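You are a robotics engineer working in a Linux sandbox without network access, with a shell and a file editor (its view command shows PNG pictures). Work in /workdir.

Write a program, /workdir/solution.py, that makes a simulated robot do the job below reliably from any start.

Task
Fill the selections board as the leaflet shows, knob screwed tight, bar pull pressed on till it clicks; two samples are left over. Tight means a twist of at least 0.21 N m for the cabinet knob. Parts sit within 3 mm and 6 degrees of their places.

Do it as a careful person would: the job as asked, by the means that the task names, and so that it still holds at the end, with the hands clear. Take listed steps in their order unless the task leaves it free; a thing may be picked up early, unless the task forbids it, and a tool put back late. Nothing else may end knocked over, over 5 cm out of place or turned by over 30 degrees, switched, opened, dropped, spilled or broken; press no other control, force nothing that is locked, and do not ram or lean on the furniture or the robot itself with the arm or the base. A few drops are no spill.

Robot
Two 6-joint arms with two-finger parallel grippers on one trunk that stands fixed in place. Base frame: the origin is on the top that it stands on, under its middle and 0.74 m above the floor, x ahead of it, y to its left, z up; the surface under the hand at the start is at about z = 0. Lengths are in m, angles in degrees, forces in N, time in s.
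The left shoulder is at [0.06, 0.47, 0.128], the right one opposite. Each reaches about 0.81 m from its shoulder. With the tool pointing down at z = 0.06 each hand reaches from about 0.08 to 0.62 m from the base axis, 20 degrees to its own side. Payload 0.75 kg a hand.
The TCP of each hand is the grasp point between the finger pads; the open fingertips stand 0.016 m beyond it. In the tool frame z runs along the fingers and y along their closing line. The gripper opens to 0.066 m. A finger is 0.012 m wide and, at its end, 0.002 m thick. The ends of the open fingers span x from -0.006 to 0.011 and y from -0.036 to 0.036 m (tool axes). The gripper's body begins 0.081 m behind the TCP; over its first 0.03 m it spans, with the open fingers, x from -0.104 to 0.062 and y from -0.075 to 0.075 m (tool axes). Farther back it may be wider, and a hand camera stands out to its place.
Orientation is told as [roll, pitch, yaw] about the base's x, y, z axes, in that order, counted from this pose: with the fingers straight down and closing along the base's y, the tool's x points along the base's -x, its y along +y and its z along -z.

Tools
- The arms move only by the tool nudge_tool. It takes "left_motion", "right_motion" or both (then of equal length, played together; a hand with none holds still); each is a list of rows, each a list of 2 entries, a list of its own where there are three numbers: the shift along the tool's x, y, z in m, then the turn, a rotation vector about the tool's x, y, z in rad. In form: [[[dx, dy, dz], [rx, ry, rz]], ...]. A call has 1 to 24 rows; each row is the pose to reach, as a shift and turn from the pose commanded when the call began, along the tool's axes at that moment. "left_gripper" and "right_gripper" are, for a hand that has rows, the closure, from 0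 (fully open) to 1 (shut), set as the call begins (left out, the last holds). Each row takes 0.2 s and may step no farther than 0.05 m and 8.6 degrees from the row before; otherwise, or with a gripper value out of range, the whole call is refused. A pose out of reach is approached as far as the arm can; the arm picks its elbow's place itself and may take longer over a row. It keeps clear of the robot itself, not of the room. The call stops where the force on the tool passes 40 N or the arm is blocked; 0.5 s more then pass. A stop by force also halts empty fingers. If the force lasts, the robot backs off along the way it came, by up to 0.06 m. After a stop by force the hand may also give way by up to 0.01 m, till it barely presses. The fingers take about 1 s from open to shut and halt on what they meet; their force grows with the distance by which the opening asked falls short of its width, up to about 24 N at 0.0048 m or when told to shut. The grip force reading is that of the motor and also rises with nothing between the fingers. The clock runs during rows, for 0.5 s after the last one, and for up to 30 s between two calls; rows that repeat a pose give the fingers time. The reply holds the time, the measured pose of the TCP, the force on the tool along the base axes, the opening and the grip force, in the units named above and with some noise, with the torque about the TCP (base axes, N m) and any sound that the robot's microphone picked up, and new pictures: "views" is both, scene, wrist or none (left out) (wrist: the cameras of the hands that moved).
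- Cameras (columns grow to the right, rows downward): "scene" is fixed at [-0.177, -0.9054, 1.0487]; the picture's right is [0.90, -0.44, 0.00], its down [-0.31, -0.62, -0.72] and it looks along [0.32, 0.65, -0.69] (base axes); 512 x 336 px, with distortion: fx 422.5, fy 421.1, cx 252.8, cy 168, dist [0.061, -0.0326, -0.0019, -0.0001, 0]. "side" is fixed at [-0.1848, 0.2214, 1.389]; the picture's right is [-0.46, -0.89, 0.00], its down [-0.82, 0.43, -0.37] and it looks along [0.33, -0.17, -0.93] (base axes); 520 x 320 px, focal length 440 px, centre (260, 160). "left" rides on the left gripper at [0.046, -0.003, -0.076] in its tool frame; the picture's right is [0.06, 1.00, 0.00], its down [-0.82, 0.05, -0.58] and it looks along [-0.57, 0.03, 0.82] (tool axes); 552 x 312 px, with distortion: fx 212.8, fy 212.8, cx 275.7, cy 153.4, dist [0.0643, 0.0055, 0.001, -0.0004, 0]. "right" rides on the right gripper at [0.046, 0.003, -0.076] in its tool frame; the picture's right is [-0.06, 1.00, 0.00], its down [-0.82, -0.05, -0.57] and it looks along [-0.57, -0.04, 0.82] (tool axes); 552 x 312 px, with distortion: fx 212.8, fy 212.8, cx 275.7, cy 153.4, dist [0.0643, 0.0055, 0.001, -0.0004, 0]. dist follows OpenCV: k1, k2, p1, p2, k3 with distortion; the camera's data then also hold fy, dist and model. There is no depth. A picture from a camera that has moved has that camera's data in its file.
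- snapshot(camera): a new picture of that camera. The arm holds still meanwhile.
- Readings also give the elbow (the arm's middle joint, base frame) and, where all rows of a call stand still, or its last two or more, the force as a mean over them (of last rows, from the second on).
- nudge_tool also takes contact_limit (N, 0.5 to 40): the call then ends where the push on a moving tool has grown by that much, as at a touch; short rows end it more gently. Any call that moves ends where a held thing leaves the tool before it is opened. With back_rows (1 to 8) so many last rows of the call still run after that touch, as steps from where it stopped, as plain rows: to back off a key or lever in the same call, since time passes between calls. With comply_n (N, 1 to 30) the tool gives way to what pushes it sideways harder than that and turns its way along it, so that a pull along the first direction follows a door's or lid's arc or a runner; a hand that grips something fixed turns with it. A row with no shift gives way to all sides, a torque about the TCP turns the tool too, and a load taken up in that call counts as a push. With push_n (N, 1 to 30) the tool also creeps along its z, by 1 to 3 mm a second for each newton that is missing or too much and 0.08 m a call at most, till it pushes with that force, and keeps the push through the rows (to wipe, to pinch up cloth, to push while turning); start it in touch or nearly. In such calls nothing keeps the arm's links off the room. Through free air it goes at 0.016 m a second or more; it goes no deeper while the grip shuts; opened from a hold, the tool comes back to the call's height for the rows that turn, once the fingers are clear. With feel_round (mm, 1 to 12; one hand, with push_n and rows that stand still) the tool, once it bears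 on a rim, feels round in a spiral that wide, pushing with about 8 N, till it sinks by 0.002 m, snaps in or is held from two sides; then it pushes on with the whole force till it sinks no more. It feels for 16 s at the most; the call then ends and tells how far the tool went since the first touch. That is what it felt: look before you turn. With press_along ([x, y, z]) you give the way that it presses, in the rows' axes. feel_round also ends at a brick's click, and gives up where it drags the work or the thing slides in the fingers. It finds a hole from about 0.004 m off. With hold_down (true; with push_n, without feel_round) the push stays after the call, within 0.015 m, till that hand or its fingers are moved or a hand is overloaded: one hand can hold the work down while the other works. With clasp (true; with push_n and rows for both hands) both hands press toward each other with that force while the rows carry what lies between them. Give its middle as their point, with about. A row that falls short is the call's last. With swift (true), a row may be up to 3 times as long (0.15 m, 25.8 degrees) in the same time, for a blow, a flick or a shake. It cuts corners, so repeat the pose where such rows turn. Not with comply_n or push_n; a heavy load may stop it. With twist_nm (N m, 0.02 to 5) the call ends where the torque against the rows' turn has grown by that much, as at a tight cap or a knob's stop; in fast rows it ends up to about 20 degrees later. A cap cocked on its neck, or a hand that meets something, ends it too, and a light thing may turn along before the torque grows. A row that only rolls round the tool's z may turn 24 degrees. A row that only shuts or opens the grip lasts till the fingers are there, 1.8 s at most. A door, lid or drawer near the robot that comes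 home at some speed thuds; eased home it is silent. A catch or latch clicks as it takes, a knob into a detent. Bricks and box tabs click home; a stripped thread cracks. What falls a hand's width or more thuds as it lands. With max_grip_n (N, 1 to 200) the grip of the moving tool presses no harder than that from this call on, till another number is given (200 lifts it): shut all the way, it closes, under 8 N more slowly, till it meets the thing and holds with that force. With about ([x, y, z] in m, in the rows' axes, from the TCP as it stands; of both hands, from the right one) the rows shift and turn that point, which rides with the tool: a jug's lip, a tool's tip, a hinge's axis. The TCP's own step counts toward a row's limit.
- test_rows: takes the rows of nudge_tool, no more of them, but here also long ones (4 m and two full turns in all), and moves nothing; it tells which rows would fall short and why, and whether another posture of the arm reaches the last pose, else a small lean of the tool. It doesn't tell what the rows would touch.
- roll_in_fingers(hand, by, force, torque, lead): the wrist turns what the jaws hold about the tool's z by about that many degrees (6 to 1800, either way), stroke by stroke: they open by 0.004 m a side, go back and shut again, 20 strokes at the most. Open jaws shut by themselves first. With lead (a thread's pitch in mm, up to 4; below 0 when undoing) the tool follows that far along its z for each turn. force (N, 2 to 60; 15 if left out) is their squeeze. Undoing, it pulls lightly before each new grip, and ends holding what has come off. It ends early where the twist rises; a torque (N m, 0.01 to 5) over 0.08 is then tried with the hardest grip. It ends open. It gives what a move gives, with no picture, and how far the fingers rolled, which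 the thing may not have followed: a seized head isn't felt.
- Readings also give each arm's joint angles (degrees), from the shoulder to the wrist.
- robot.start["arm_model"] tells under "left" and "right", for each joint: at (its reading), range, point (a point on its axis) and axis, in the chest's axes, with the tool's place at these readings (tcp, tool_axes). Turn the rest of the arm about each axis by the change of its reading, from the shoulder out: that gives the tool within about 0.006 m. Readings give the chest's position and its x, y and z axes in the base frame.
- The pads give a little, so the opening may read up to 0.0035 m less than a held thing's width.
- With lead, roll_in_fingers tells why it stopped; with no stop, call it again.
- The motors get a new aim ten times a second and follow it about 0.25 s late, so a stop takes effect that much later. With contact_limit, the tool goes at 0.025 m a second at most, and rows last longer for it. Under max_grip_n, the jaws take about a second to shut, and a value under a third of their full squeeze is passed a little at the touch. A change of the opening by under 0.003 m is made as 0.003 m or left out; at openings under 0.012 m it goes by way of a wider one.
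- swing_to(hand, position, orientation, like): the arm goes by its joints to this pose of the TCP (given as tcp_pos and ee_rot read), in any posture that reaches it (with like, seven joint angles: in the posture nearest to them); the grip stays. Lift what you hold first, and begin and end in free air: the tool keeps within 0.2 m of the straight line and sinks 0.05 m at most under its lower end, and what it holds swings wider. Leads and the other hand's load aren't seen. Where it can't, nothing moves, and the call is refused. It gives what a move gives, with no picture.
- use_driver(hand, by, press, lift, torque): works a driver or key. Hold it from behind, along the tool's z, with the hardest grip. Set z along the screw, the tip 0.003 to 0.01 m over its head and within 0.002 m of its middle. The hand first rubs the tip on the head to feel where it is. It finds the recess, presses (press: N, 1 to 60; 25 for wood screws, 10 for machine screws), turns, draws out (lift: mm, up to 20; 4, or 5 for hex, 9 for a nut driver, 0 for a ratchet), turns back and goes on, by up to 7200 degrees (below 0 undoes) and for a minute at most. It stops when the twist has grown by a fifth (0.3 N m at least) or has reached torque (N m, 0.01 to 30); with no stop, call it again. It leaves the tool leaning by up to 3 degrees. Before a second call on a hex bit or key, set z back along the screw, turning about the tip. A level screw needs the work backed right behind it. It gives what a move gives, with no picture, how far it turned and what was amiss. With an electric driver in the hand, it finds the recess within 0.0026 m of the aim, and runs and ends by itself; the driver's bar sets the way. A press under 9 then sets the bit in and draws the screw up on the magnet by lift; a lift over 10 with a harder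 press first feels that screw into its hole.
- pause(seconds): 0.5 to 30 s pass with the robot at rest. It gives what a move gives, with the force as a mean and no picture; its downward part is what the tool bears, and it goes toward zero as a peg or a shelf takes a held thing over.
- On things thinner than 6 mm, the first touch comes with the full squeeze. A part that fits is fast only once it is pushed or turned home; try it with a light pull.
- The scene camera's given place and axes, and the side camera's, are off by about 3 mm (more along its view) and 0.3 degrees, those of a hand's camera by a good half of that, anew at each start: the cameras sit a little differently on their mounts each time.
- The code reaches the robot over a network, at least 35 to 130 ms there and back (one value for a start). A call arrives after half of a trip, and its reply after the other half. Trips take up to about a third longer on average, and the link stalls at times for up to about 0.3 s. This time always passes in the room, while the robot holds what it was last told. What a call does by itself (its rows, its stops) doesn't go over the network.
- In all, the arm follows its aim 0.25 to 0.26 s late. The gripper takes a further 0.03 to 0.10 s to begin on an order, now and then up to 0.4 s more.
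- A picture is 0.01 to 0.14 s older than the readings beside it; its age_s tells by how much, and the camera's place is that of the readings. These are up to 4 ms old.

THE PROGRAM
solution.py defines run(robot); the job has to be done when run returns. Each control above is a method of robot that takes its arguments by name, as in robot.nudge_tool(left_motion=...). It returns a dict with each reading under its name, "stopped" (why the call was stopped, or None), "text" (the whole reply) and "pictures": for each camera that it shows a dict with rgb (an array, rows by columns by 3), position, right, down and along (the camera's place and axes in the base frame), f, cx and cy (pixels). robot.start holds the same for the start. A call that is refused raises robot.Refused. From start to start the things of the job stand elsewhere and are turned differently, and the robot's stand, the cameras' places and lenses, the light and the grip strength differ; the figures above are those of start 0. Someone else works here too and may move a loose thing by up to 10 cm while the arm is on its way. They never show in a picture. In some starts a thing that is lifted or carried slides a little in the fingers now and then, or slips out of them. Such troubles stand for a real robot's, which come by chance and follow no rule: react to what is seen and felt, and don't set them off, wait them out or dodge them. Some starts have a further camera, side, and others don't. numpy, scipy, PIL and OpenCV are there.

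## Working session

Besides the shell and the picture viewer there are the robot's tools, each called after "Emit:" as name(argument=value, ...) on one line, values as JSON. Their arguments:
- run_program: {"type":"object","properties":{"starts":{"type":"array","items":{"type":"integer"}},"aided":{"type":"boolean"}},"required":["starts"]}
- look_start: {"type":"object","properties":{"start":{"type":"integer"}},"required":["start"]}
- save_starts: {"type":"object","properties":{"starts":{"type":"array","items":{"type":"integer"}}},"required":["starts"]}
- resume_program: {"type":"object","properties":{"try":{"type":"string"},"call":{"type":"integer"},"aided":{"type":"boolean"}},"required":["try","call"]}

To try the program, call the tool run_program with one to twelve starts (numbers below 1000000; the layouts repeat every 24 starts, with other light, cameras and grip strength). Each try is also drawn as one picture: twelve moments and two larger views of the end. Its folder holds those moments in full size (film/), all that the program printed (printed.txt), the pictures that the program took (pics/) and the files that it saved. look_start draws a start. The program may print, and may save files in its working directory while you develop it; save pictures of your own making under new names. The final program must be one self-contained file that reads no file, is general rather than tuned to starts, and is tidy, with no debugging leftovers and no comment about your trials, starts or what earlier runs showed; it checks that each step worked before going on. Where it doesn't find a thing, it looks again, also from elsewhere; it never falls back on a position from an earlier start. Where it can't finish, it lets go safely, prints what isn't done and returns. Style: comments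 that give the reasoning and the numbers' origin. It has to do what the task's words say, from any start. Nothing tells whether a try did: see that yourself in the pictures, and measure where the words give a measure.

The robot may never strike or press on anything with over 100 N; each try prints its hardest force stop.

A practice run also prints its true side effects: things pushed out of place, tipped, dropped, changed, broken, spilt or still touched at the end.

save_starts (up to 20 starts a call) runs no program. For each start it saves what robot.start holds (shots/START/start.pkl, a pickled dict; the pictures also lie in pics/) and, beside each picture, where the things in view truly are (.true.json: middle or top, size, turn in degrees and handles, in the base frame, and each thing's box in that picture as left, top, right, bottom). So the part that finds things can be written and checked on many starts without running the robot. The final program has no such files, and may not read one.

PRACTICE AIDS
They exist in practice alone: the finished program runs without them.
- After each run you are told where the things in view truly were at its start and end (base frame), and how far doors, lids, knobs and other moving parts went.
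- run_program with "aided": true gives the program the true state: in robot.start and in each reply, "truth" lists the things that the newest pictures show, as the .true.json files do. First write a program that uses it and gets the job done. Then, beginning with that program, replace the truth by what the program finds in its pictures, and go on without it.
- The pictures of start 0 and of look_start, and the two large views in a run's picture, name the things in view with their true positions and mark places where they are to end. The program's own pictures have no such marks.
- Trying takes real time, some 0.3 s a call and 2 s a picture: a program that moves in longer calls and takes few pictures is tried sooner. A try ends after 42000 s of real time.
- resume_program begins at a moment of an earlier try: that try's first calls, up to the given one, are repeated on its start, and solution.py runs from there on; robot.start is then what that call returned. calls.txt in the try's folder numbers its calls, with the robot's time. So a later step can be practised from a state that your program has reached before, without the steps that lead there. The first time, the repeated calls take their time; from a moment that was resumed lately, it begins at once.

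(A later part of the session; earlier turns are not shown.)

```bash
cd /workdir && ls && wc -l src/* dev/* && cat dev/mk.sh dev/final.sh
```

```text
__pycache__
dev
pics
runs
shots
solution.py
src
start0
tmp
   137 src/10_geometry.py
   144 src/20_camera.py
    54 src/25_fingers.py
   146 src/30_board.py
   244 src/40_parts.py
   119 src/45_search.py
   106 src/48_scene.py
   285 src/50_hand.py
   241 src/60_plan.py
   431 src/70_job.py
    13 dev/ba.py
    34 dev/ba2.py
   109 dev/brd.py
    24 dev/cam.py
     7 dev/common.py
    45 dev/debug.py
    13 dev/e1.py
    20 dev/e2.py
    24 dev/e3.py
    22 dev/e4.py
    59 dev/e5.py
    48 dev/em.py
     2 dev/final.sh
    30 dev/kin.py
    36 dev/layouts.py
    37 dev/lib0.py
    52 dev/lib1.py
    31 dev/load.py
     2 dev/mk.sh
    12 dev/mont.py
    25 dev/show.py
    18 dev/trk.py
   156 dev/x0.py
    30 dev/x1.py
    38 dev/x2.py
    58 dev/x3.py
  2852 total
#!/bin/bash
cd /workdir; cat src/[0-8]*.py dev/debug.py "$@" > solution.py; python3 -m py_compile solution.py
#!/bin/bash
cd /workdir; cat src/[0-8]*.py | grep -v '#D$' > solution.py; python3 -m py_compile solution.py
```

```bash
cd /workdir && cat src/10_geometry.py src/20_camera.py src/25_fingers.py
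```

```text
import cv2
import numpy as np
from scipy.spatial.transform import Rotation

MM = 0.001
DEG = np.pi / 180
UP = np.array([0.0, 0.0, 1.0])
TOOL_DOWN = np.diag([-1.0, 1.0, -1.0])  # the tool's axes at roll = pitch = yaw = 0


# --------------------------------------------------------------------------------------
# Geometry. A pose is a 4 x 4 matrix; most helpers also take stacks of them.
# --------------------------------------------------------------------------------------
def pose(position=(0, 0, 0), rotation=np.eye(3)):
    position, rotation = np.asarray(position, float), np.asarray(rotation, float)
    out = np.zeros(np.broadcast_shapes(position.shape[:-1], rotation.shape[:-2]) + (4, 4))
    out[..., :3, :3], out[..., :3, 3], out[..., 3, 3] = rotation, position, 1
    return out


def inverse(T):
    back = np.swapaxes(T[..., :3, :3], -1, -2)
    return pose(-(back @ T[..., :3, 3:])[..., 0], back)


def apply(T, points):
    return points @ np.swapaxes(T[..., :3, :3], -1, -2) + T[..., None, :3, 3]


def turn(axis, angle):
    """Rotation about axis 0, 1 or 2."""
    c, s = np.cos(angle), np.sin(angle)
    i, j = (axis + 1) % 3, (axis + 2) % 3
    out = np.zeros(np.shape(angle) + (3, 3))
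    out[..., axis, axis] = 1
    out[..., i, i], out[..., i, j], out[..., j, i], out[..., j, j] = c, -s, s, c
    return out


def rotation_of(vector):
    return Rotation.from_rotvec(vector).as_matrix()


def vector_of(rotation):
    return Rotation.from_matrix(rotation).as_rotvec()


def moved(T, step, pivot=None):
    """T shifted by step[:3] and turned by step[3:] about pivot, all in the outer frame."""
    step = np.asarray(step, float)
    pivot = T[:3, 3] if pivot is None else pivot
    spin = rotation_of(step[..., 3:])
    return pose(pivot + spin @ (T[:3, 3] - pivot) + step[..., :3], spin @ T[:3, :3])


def shifted(T, shift):
    return pose(T[:3, 3] + shift, T[:3, :3])


def difference(A, B):
    """The step for which moved(B, step) is A."""
    spin = A[..., :3, :3] @ np.swapaxes(B[..., :3, :3], -1, -2)
    return np.concatenate([A[..., :3, 3] - B[..., :3, 3], vector_of(spin)], axis=-1)


def flat_pose(x, y, z, yaw):
    return pose(np.stack(np.broadcast_arrays(x, y, z), axis=-1), turn(2, yaw))


def yaw_of(T):
    return np.arctan2(T[1, 0], T[0, 0])


def tool_axes(yaw, lean=0.0):
    """Fingers down, yawed, then leaning toward the side that the hand's camera looks to."""
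    return turn(2, yaw) @ turn(1, -lean) @ TOOL_DOWN


def wrap(angle, period=2 * np.pi):
    return (angle + period / 2) % period - period / 2


def unit(v):
    return v / (np.linalg.norm(v, axis=-1, keepdims=True) + 1e-12)


class Chain:
    """Closed-form kinematics of one arm: turret, two links in a plane, spherical wrist."""

    MOVING = [0, 1, 3, 4, 5, 6]  # the third of the seven listed joints is a dummy

    def __init__(self, start, side):
        model = start["arm_model"][side]
        points = np.array(model["point"])
        upper = points[3] - points[1]
        self.mirror = np.sign(model["axis"][0][2])
        self.shoulder = points[1] + start["chest position"]
        self.upper = np.linalg.norm(upper)
        self.fore = np.linalg.norm(points[5] - points[3])
        self.hand = np.linalg.norm(model["tcp"] - points[5])
        self.limits = np.array(model["range"])[self.MOVING] * DEG
        # The elbow stands a little ahead of the line that the shoulder's reading tells.
        outward = turn(2, self.mirror * model["at"][0] * DEG)[:, 0]
        self.bend = np.arctan2(upper @ outward, upper[2]) - model["at"][1] * DEG

    def forward(self, q):
        q = np.moveaxis(np.asarray(q, float), -1, 0)
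        turret = turn(2, self.mirror * q[0])
        upper = turret @ turn(1, q[1] + self.bend)
        fore = turret @ turn(1, q[1] + q[2])
        tool = fore @ turn(2, self.mirror * q[3]) @ turn(1, q[4]) @ turn(2, self.mirror * q[5])
        return pose(self.shoulder + self.upper * upper[..., 2] + self.fore * fore[..., 2]
                    + self.hand * tool[..., 2], tool)

    def joints(self, T):
        """Joint angles with the elbow up and the wrist bent down; NaN where out of reach."""
        wrist = T[..., :3, 3] - self.hand * T[..., :3, 2] - self.shoulder
        out, up = np.hypot(wrist[..., 0], wrist[..., 1]), wrist[..., 2]
        azimuth = np.arctan2(wrist[..., 1], wrist[..., 0])
        cosine = (out**2 + up**2 - self.upper**2 - self.fore**2) / (2 * self.upper * self.fore)
        elbow = np.arccos(np.where(abs(cosine) <= 1, cosine, np.nan))
        lift = np.arctan2(out, up) - np.arctan2(self.fore * np.sin(elbow),
                                                self.upper + self.fore * np.cos(elbow))
        rest = turn(1, -lift - elbow) @ turn(2, -azimuth) @ T[..., :3, :3]
        return np.stack([self.mirror * azimuth, lift - self.bend, elbow + self.bend,
                         self.mirror * np.arctan2(rest[..., 1, 2], rest[..., 0, 2]),
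                         np.arccos(np.clip(rest[..., 2, 2], -1, 1)),
                         self.mirror * np.arctan2(rest[..., 2, 1], -rest[..., 2, 0])], axis=-1)

    def margin(self, q):
        """How far the joints are from their limits, a straight elbow and a straight wrist."""
        low, high = self.limits.T.copy()
        low[2], low[4] = self.bend + 8 * DEG, 15 * DEG
        low[3], high[3] = -100 * DEG, 100 * DEG
        return np.nan_to_num(np.minimum(q - low, high - q).min(axis=-1), nan=-1.0)


# --------------------------------------------------------------------------------------
# Pictures, and fitting the edges of a known shape to them
# --------------------------------------------------------------------------------------
def sample(image, uv):
    """Bilinear look-up at pixel positions of shape (rows, columns, 2)."""
    uv = np.clip(uv, -1e4, 1e4).astype(np.float32)
    return cv2.remap(image, uv[..., 0], uv[..., 1], cv2.INTER_LINEAR,
                     borderMode=cv2.BORDER_REPLICATE)


class View:
    """One picture with its lens, the camera's pose and the pixels that the fingers hide."""

    def __init__(self, picture):
        self.rgb = np.asarray(picture["rgb"])
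        axes = np.array([picture["right"], picture["down"], picture["along"]], float).T
        self.read = pose(picture["position"], Rotation.from_matrix(axes).as_matrix())
        self.pose = self.read
        self.focal = np.array([picture["f"], picture.get("fy", picture["f"])], float)
        self.centre = np.array([picture["cx"], picture["cy"]], float)
        self.dist = np.array(picture.get("dist", np.zeros(5)), float)
        self.hidden = np.zeros(self.rgb.shape[:2], np.uint8)

    def logs(self):
        """Log brightness, warmth (red over blue) and greenness: shade changes only the first."""
        r, g, b = np.moveaxis(np.log(self.rgb.astype(np.float32) + 6), -1, 0)
        return np.dstack([(r + g + b) / 3, r - b, g - (r + b) / 2])

    def pixels(self, local):
        """Pixel positions of points in the camera's frame."""
        xy = np.clip(local[..., :2] / np.maximum(local[..., 2:], 1e-4), -2.5, 2.5)
        x, y = xy[..., 0], xy[..., 1]
        k1, k2, p1, p2, k3 = self.dist
        r = x * x + y * y
        gain = 1 + r * (k1 + r * (k2 + r * k3))
        return self.centre + self.focal * np.stack(
            [x * gain + 2 * p1 * x * y + p2 * (r + 2 * x * x),
             y * gain + 2 * p2 * x * y + p1 * (r + 2 * y * y)], axis=-1)

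    def project(self, points):
        return self.pixels((points - self.pose[:3, 3]) @ self.pose[:3, :3])

    def clear(self, uv, border=3):
        """Which pixel positions are in the picture and not behind a finger."""
        rows, columns = self.hidden.shape
        u, v = uv[..., 0], uv[..., 1]
        inside = (u > border) & (u < columns - 1 - border) & (v > border) & (v < rows - 1 - border)
        return inside & (self.hidden[np.clip(v, 0, rows - 1).astype(int),
                                     np.clip(u, 0, columns - 1).astype(int)] == 0)

    def normals(self, T, edges):
        """Pixels of the edges of a body at T in the camera's frame, and their normals."""
        local = apply(T, edges.points)
        uv = self.pixels(local)
        along = self.pixels(local + 0.1 * MM * edges.tangents @ T[:3, :3].T) - uv
        across = self.pixels(local + 0.1 * MM * edges.outward @ T[:3, :3].T) - uv
        normal = unit(along[:, ::-1] * [1, -1])
        return uv, normal * np.sign((normal * across).sum(axis=1, keepdims=True))


class Edges:
    """Points on a body's edges, each with the edge's direction, a side and a label."""

    def __init__(self, points, tangents, outward, labels=0):
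        self.points = np.asarray(points, float)
        self.tangents = np.broadcast_to(tangents, self.points.shape)
        self.outward = np.broadcast_to(outward, self.points.shape)
        self.labels = np.broadcast_to(labels, len(self.points))

    def __len__(self):
        return len(self.points)

    def __getitem__(self, keep):
        return Edges(self.points[keep], self.tangents[keep], self.outward[keep], self.labels[keep])

    @staticmethod
    def joined(parts):
        return Edges(*(np.concatenate([getattr(part, name) for part in parts])
                       for name in ("points", "tangents", "outward", "labels")))


def rectangle(length, width):
    return np.array([[-1, -1], [1, -1], [1, 1], [-1, 1]]) * [length / 2, width / 2]


def regular(across, corners):
    """A regular polygon, anticlockwise, with one flat facing x."""
    angles = (np.arange(corners) + 0.5) * 2 * np.pi / corners
    return across / 2 / np.cos(np.pi / corners) * np.c_[np.cos(angles), np.sin(angles)]


def rim(polygon, z, spacing, side=1, label=0):
    """Edges round a level polygon; side -1 makes them face inward."""
    parts = []
    for a, b in zip(polygon, np.roll(polygon, -1, axis=0)):
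        length = np.linalg.norm(b - a)
        count = max(1, int(length / spacing))
        tangent = np.r_[(b - a) / length, 0]
        along = (np.arange(count) + 0.5) / count * length
        parts.append(Edges(np.r_[a, z] + along[:, None] * tangent, tangent,
                           side * np.cross(tangent, UP), label))
    return Edges.joined(parts)


def profiles(image, uv, normal, reach):
    """The image across each edge point, every quarter pixel, averaged along the edge."""
    steps = np.arange(-reach - 0.75, reach + 0.76, 0.25)
    line = uv[:, None] + steps[None, :, None] * normal[:, None]
    along = (normal[:, ::-1] * [1, -1])[:, None]
    values = sum(sample(image, line + k * along) for k in (-1, 0, 1)) / 3
    return steps[3:-3], values[:, 6:] - values[:, :-6]


def nearest_peak(steps, strength, reach):
    """Offset and height of the best peak in each row, near ones preferred."""
    middle = strength[:, 1:-1]
    peak = (middle >= strength[:, :-2]) & (middle > strength[:, 2:])
    best = np.argmax(np.where(peak, middle * np.exp(-0.6 * (steps[1:-1] / reach) ** 2), -9), axis=1)
    rows = np.arange(len(best))
    a, b, c = (strength[rows, best + k] for k in range(3))
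    fraction = np.clip(0.5 * (a - c) / np.minimum(a - 2 * b + c, -1e-9), -1, 1)
    return steps[best + 1] + 0.25 * fraction, np.where(peak[rows, best], b, 0)


def slopes(function, size):
    """Value and Jacobian at zero of a function that takes a stack of steps."""
    values = function(np.vstack([np.zeros(size), 1e-6 * np.eye(size)]))
    return values[0], (values[1:] - values[0]).T / 1e-6


def evolve(score, spread, rounds, first=3000, later=600):
    """Population search for the step with the best score(steps, round)."""
    random = np.random.default_rng(0)
    steps = random.normal(size=(first, len(spread))) * spread
    steps[0] = 0
    for number in range(rounds):
        prior = 0.003 * ((steps / spread) ** 2).sum(axis=1)
        elite = steps[np.argsort(prior - score(steps, number))[:40]]
        a, b, c = elite[random.integers(len(elite), size=(3, later))]
        noise = random.normal(size=a.shape) * spread * 0.05 * 0.8**number
        steps = np.vstack([elite, a + 0.45 * (b - c) + noise])
    return elite[0]


# --------------------------------------------------------------------------------------
# The fingers as their own camera sees them
# --------------------------------------------------------------------------------------
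OPEN = 66 * MM
TIP = 16 * MM  # how far the fingertips stand beyond the TCP

# One finger's outline in the tool's frame, y counted from its pad: a point on the outer
# ridge, the near and the far corner of the tip, and a point on the far inner edge.
FINGER = np.array([[15.9, 21, -23.4], [8.9, 0.1, 16.2], [-1.3, -0.1, 15.9], [-20.9, 5.45, -38.4]]) * MM


def finger_outlines(width):
    return [(FINGER + [0, width / 2, 0]) * [1, side, 1] for side in (-1, 1)]


def finger_mask(view, mount, width):
    """The pixels hidden by the fingers and by the round feet that they stand on."""
    mask = np.zeros(view.rgb.shape[:2], np.uint8)
    for side, outline in zip((-1, 1), finger_outlines(width)):
        ridge, near, far, inner = view.pixels(apply(inverse(mount), outline))
        foot = view.pixels(apply(inverse(mount), np.array(
            [[24 * MM, side * (width / 2 + y), -41.5 * MM] for y in (8 * MM, 20 * MM)])))
        down = far + 3 * (inner - far)
        for corners in ([near + 5 * (ridge - near), near, far, down],
                        [foot[0] + 20 * (foot[1] - foot[0]), foot[0], down]):
            polygon = np.array(corners + [down + [side * 2000, 0]])
            cv2.fillPoly(mask, [np.round(polygon).astype(np.int32)], 1)
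    return cv2.dilate(mask, np.ones((5, 5), np.uint8))


def fit_fingers(view, mount, width):
    """The camera's mount shifted so that the fingers' outlines fit, and the share that does."""
    parts = []
    for side, (ridge, near, far, inner) in zip((-1, 1), finger_outlines(width)):
        for a, b, outward, count in ((near, ridge, [1, 0, 1], 30), (near, far, [0, -side, 0], 8),
                                     (far, inner, [0, -side, 0], 30)):
            along = np.linspace(0.15, 0.85, count)[:, None]
            parts.append(Edges(a + along * (b - a), unit(b - a), outward))
    edges = Edges.joined(parts)
    bright = np.sqrt(view.rgb.astype(np.float32).mean(axis=2))
    for reach in (12, 8, 4, 2, 2):
        uv, normal = view.normals(inverse(mount), edges)
        offset, height = nearest_peak(*profiles(bright, uv, normal, reach), reach)
        found = uv + offset[:, None] * normal
        for number in range(4):
            miss, jacobian = slopes(lambda steps: ((view.pixels(
                (edges.points - mount[:3, 3] - steps[:, None]) @ mount[:3, :3]) - found)
                * normal).sum(axis=-1), 3)
            weight = np.clip(height, 0, 2) / (1 + (miss / (reach * 0.5**number)) ** 2) + 1e-6
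            mount = shifted(mount, -np.linalg.solve(jacobian.T @ (jacobian * weight[:, None]),
                                                    jacobian.T @ (weight * miss)))
    return mount, np.mean((abs(miss) < 0.5) & (height > 0.5))
```

```bash
cd /workdir && cat src/50_hand.py
```

```text
# --------------------------------------------------------------------------------------
# One arm: what its readings truly mean, and how to move it
# --------------------------------------------------------------------------------------
# How far an arm may be off what it reads: its six joints' zeros, its base against the board
# (shift, turn) and its camera on the gripper (shift, turn). The wrist has the large errors.
ERROR_SPREAD = np.r_[np.array([0.6, 0.8, 0.8, 3, 3, 3]) * DEG,
                     np.array([50, 50, 5]) * MM, np.array([0.8, 0.8, 8]) * DEG,
                     np.array([2, 2, 2]) * MM, np.array([0.2, 0.2, 0.2]) * DEG]


# The joints stick and slip by 0.2 to 0.8 degrees, but do so alike each time a motion is repeated.
# So every approach takes one path: these heights, with the joints that a descent would leave
# at rest (turret and the two rolls) swept in from one side.
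APPROACH_HEIGHTS = np.array([30, 30, 30, 26, 22, 18, 13.5, 9, 4.5, 0, 0]) * MM
APPROACH_SWEEP = np.outer([3, 3, 3, 2, 1, 0, 0, 0, 0, 0, 0], [1, 0, 0, 1, 0, 1]) * 2 / 3 * DEG

# Shoulder, elbow and wrist with the tool 0.15 m high and 0.25 m out: clear of mast and leaflet.
FOLDED = np.array([np.nan, -18, 123, np.nan, 75, np.nan]) * DEG


class Trouble(Exception):
    """A step has not worked; the job has to look again and try anew."""


class Hand:
    def __init__(self, robot, side):
        self.robot, self.side = robot, side
        self.chain = Chain(robot.start, side)
        self.outward = np.sign(self.chain.shoulder[1])  # 1 for the left arm, -1 for the right
        self.note(robot.start)
        self.command = self.read
        self.adrift = False  # whether the controller's command may differ from self.command
        self.lens = View(robot.start["pictures"][side])
        self.camera_read = inverse(self.read) @ self.lens.read
        self.heard = ""
        self.held = None  # the part in the fingers
        self.grip = None  # its pose in the tool's frame
        self.first_grip = None  # the same as it was taken, or since it last slid
        self.source = None  # the hold at which it was taken
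        self.forget()

    def forget(self):
        self.base_guess = pose()
        self.errors = np.zeros(len(ERROR_SPREAD))
        self.sightings, self.finger_shifts = [], []
        self.table = None

    def note(self, reply):
        angles = Rotation.from_euler("xyz", reply[self.side + "_ee_rot"], degrees=True)
        self.read = pose(reply[self.side + "_tcp_pos"], angles.as_matrix() @ TOOL_DOWN)
        self.width = reply[self.side + "_width"]
        self.force = np.array(reply[self.side + "_ft_force"], float)
        self.twist = -np.dot(reply[self.side + "_ft_torque"], self.read[:3, 2])  # against a right-hand turn

    def call(self, control, **arguments):
        try:
            reply = getattr(self.robot, control)(**arguments)
        except self.robot.Refused as refusal:
            raise Trouble(f"the robot refused a call: {refusal}") from None
        self.heard += "".join(line for line in reply["text"].splitlines() if line.startswith("heard"))
        return reply

    # ---- the error model ----
    def base(self, errors=None):
        """The robot's base frame in the world, which is the board's frame as it first stood."""
        errors = self.errors if errors is None else errors
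        return moved(self.base_guess, errors[..., 6:12], np.zeros(3))

    def mount(self, errors=None):
        """The camera in the tool's frame."""
        errors = self.errors if errors is None else errors
        return moved(self.camera_read, errors[..., 12:])

    def tool_at(self, q):
        return self.base() @ self.chain.forward(q + self.errors[:6])

    def joints_for(self, tool):
        return self.chain.joints(inverse(self.base()) @ tool) - self.errors[:6]

    @property
    def tool(self):
        """Where the tool truly is."""
        return self.tool_at(self.chain.joints(self.read))

    @property
    def aim(self):
        """Where the tool has been told to be."""
        return self.tool_at(self.chain.joints(self.command))

    def calibrate(self):
        """Fit the errors to all sightings of the board so far."""
        q, seen, information = map(np.array, zip(*self.sightings))
        # Play in the joints leaves about 0.3 mm and 0.06 degrees that no fixed error explains.
        play = np.diag([0.3 * MM] * 3 + [0.06 * DEG] * 3) ** 2
        whiten = np.swapaxes(np.linalg.cholesky(np.linalg.inv(np.linalg.inv(information) + play)), 1, 2)

        def misses(steps):
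            errors = self.errors + steps
            cameras = (self.base(errors)[:, None] @ self.chain.forward(q + errors[:, None, :6])
                       @ self.mount(errors)[:, None])
            gaps = difference(cameras.reshape(-1, 4, 4), np.tile(seen, (len(steps), 1, 1)))
            return (whiten @ gaps.reshape(len(steps), -1, 6, 1)).reshape(len(steps), -1)

        prior, centre = 1 / ERROR_SPREAD**2, np.zeros(len(ERROR_SPREAD))
        if self.finger_shifts:
            prior[12:15], centre[12:15] = 1 / (0.4 * MM) ** 2, np.median(self.finger_shifts, axis=0)
        for number in range(5):
            miss, jacobian = slopes(misses, len(ERROR_SPREAD))
            size = (miss**2).reshape(-1, 6).mean(axis=1)
            weight = np.repeat(1 / (1 + size / 3) if number else np.ones_like(size), 6)
            self.errors = self.errors - np.linalg.solve(
                jacobian.T @ (jacobian * weight[:, None]) + np.diag(prior),
                jacobian.T @ (weight * miss) + prior * (self.errors - centre))
        return np.sqrt(size)

    def look(self):
        """A new picture, placed in the world, with the fingers masked."""
        view = View(self.call("snapshot", camera=self.side)["pictures"][self.side])
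        both = np.array([self.read, view.read @ inverse(self.camera_read)])
        view.joints = self.chain.joints(both).mean(axis=0)
        view.tool = self.tool_at(view.joints)
        view.pose = view.tool @ self.mount()
        view.hidden = finger_mask(view, self.mount(), self.width)
        if self.table is not None:
            read_colours(view, self.table)
        keep(self, view)  #D
        return view

    # ---- motion ----
    def reaches(self, tools):
        """How far the joints stay from their limits at these poses; below zero if out of reach."""
        return self.chain.margin(self.joints_for(np.asarray(tools)))

    def rows(self, aims):
        """These poses of the tool as the controller's commands, and as the rows of a call."""
        commands = self.chain.forward(self.joints_for(np.array(aims)))
        if np.isnan(commands).any():
            raise Trouble(f"a pose is out of the {self.side} arm's reach")
        steps = difference(inverse(self.command) @ commands, pose())
        return commands, {self.side + "_motion": [[s[:3].tolist(), s[3:].tolist()] for s in steps]}

    def allowed(self, aims):
        """Whether the controller, which keeps clear of the robot itself, would follow this path."""
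        if (self.reaches(aims) < 0).any():
            return False
        some = np.unique(np.linspace(0, len(aims) - 1, 24).round().astype(int))
        return "short" not in self.call("test_rows", **self.rows(np.array(aims)[some])[1])["text"]

    def play(self, aims, **options):
        """One call with a row for each of these poses. Returns why it was stopped, if it was."""
        commands, rows = self.rows(aims)
        reply = self.call("nudge_tool", **rows, **options)
        self.note(reply)
        short = "out of reach" in reply["text"]
        self.command = self.read if reply["stopped"] or short else commands[-1]
        self.adrift |= short
        # The pads give by up to 3.5 mm, so a narrower reading means empty fingers.
        if self.held and self.width < self.held.width - 5 * MM:
            lost, self.held = self.held, None
            lost.pose, self.adrift = None, True
            raise Trouble(f"the {lost.name} has slipped out of the fingers")
        if short:
            raise Trouble(f"the {self.side} arm could not follow a path")
        return reply["stopped"]

    def move(self, aims):
        """Follow a path of any length; 20 rows a call keep its turn under half a circle."""
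        for first in range(0, len(aims), 20):
            stopped = self.play(aims[first:first + 20])
            if stopped:
                self.adrift = True
                raise Trouble(f"the {self.side} arm was stopped: {stopped}")

    def line(self, goal, stride=30 * MM, start=None):
        """Rows along the straight line to goal."""
        start = self.aim if start is None else start
        gap = difference(goal, start)
        count = int(max(np.linalg.norm(gap[:3]) / stride, np.linalg.norm(gap[3:]) / (6 * DEG))) + 1
        return list(moved(start, np.arange(1, count + 1)[:, None] / count * gap))

    def shift(self, shift, stride=10 * MM):
        self.move(self.line(shifted(self.aim, shift), stride))

    def arc(self, goal, start=None, fold=0.0):
        """Rows along a straight line of the joints, which is in reach if both its ends are.

        With fold, up to 1, the arm first draws in, then turns, and then reaches out again."""
        a, b = self.joints_for(np.array([self.aim if start is None else start, goal]))
        share = np.linspace(0, 1, 257)[:, None]
        q = a + np.clip((share - fold / 4) / (1 - fold / 2), 0, 1) * (b - a)
        drawn = fold * np.minimum(4 * np.minimum(share, 1 - share), 1)
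        return thinned(self.tool_at(q + drawn * np.nan_to_num(FOLDED - q)))

    def way_down(self, aim):
        q = self.joints_for(pose(aim[:3, 3] + APPROACH_HEIGHTS[:, None] * UP, aim[:3, :3]))
        return self.tool_at(q - APPROACH_SWEEP)

    def approach(self, aim):
        """Rise, then come down to aim by the one path that all approaches take."""
        down = self.way_down(aim)
        if np.isnan(down).any():
            raise Trouble(f"a pose is out of the {self.side} arm's reach")
        risen = shifted(self.aim, UP * np.clip(down[0, 2, 3] - self.aim[2, 3], 0, 20 * MM))
        self.move(self.line(risen) + self.line(down[0], start=risen) + list(down[1:]))

    def roll(self, angle, down=0.0, **options):
        """Turn about the tool's z, up to half a circle. Returns why it was stopped, if it was."""
        count = int(abs(angle) / (22 * DEG)) + 1
        shares = np.arange(1, count + 1) / count
        return self.play(self.aim @ flat_pose(0, 0, shares * down, shares * angle), **options)

    def wound(self, tools):
        """The last joint's right-hand turn about the tool's z at these poses."""
        return self.chain.mirror * self.joints_for(tools)[..., 5]

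    def wind_to(self, angle):
        for half in [(angle - self.wound(self.aim)) / 2] * 2:
            if self.roll(half):
                self.adrift = True
                raise Trouble(f"the {self.side} wrist was stopped")

    def open(self, width=OPEN):
        self.held = None
        self.play([self.aim] * 2, **{self.side + "_gripper": float(np.clip(1 - width / OPEN, 0, 1))})

    def shut(self, force=200):
        self.play([self.aim] * 3, max_grip_n=force, **{self.side + "_gripper": 1.0})

    def regain(self):
        """After a stop the command is known only roughly; an absolute move, upward, sets it anew."""
        command = shifted(self.command, UP * 20 * MM)
        angles = Rotation.from_matrix(command[:3, :3] @ TOOL_DOWN).as_euler("xyz", degrees=True)
        joints = np.insert(self.chain.joints(command) / DEG, 2, 0.0)
        reply = self.call("swing_to", hand=self.side, position=command[:3, 3].tolist(),
                          orientation=angles.tolist(), like=joints.tolist())
        self.note(reply)
        self.command, self.adrift = (self.read, True) if reply["stopped"] else (command, False)


def thinned(path):
    """As few of these close-set poses as keep the steps within 35 mm and 7.5 degrees a row."""
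    steps = difference(path[1:], path[:-1])
    sizes = np.maximum(np.linalg.norm(steps[:, :3], axis=1) / (35 * MM),
                       np.linalg.norm(steps[:, 3:], axis=1) / (7.5 * DEG))
    rows, gone = [path[0]], 0.0
    for here, size in zip(path, sizes):
        if gone + size > 1:
            rows.append(here)
            gone = 0.0
        gone += size
    return rows + [path[-1]]




class Descent:
    """Learns, by repeating an approach, by how much the aim has to lead the goal."""

    LIMIT = np.repeat([12 * MM, 4 * DEG], 3)  # friction alone never asks for more

    def __init__(self, hand):
        self.hand, self.goal, self.count = hand, None, 0
        self.lead = np.array([0, 0, -2 * MM, 0, 0, 0])

    def to(self, goal):
        self.goal = goal
        self.hand.approach(moved(goal, self.lead))

    def learn(self, tool):
        """Take in where the last approach has ended, and tell by how far that missed."""
        miss = difference(tool, self.goal)
        self.count += 1
        # The falling gain averages over the joints' jerks.
        self.lead = np.clip(self.lead - max(self.count**-0.7, 0.35) * miss, -self.LIMIT, self.LIMIT)
        return np.linalg.norm(miss[:3])

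    def rehearse(self, goal, tolerance, tries=4):
        for _ in range(tries):
            self.to(goal)
            miss = self.learn(self.hand.tool)
            if miss < tolerance:
                break
        return miss
```

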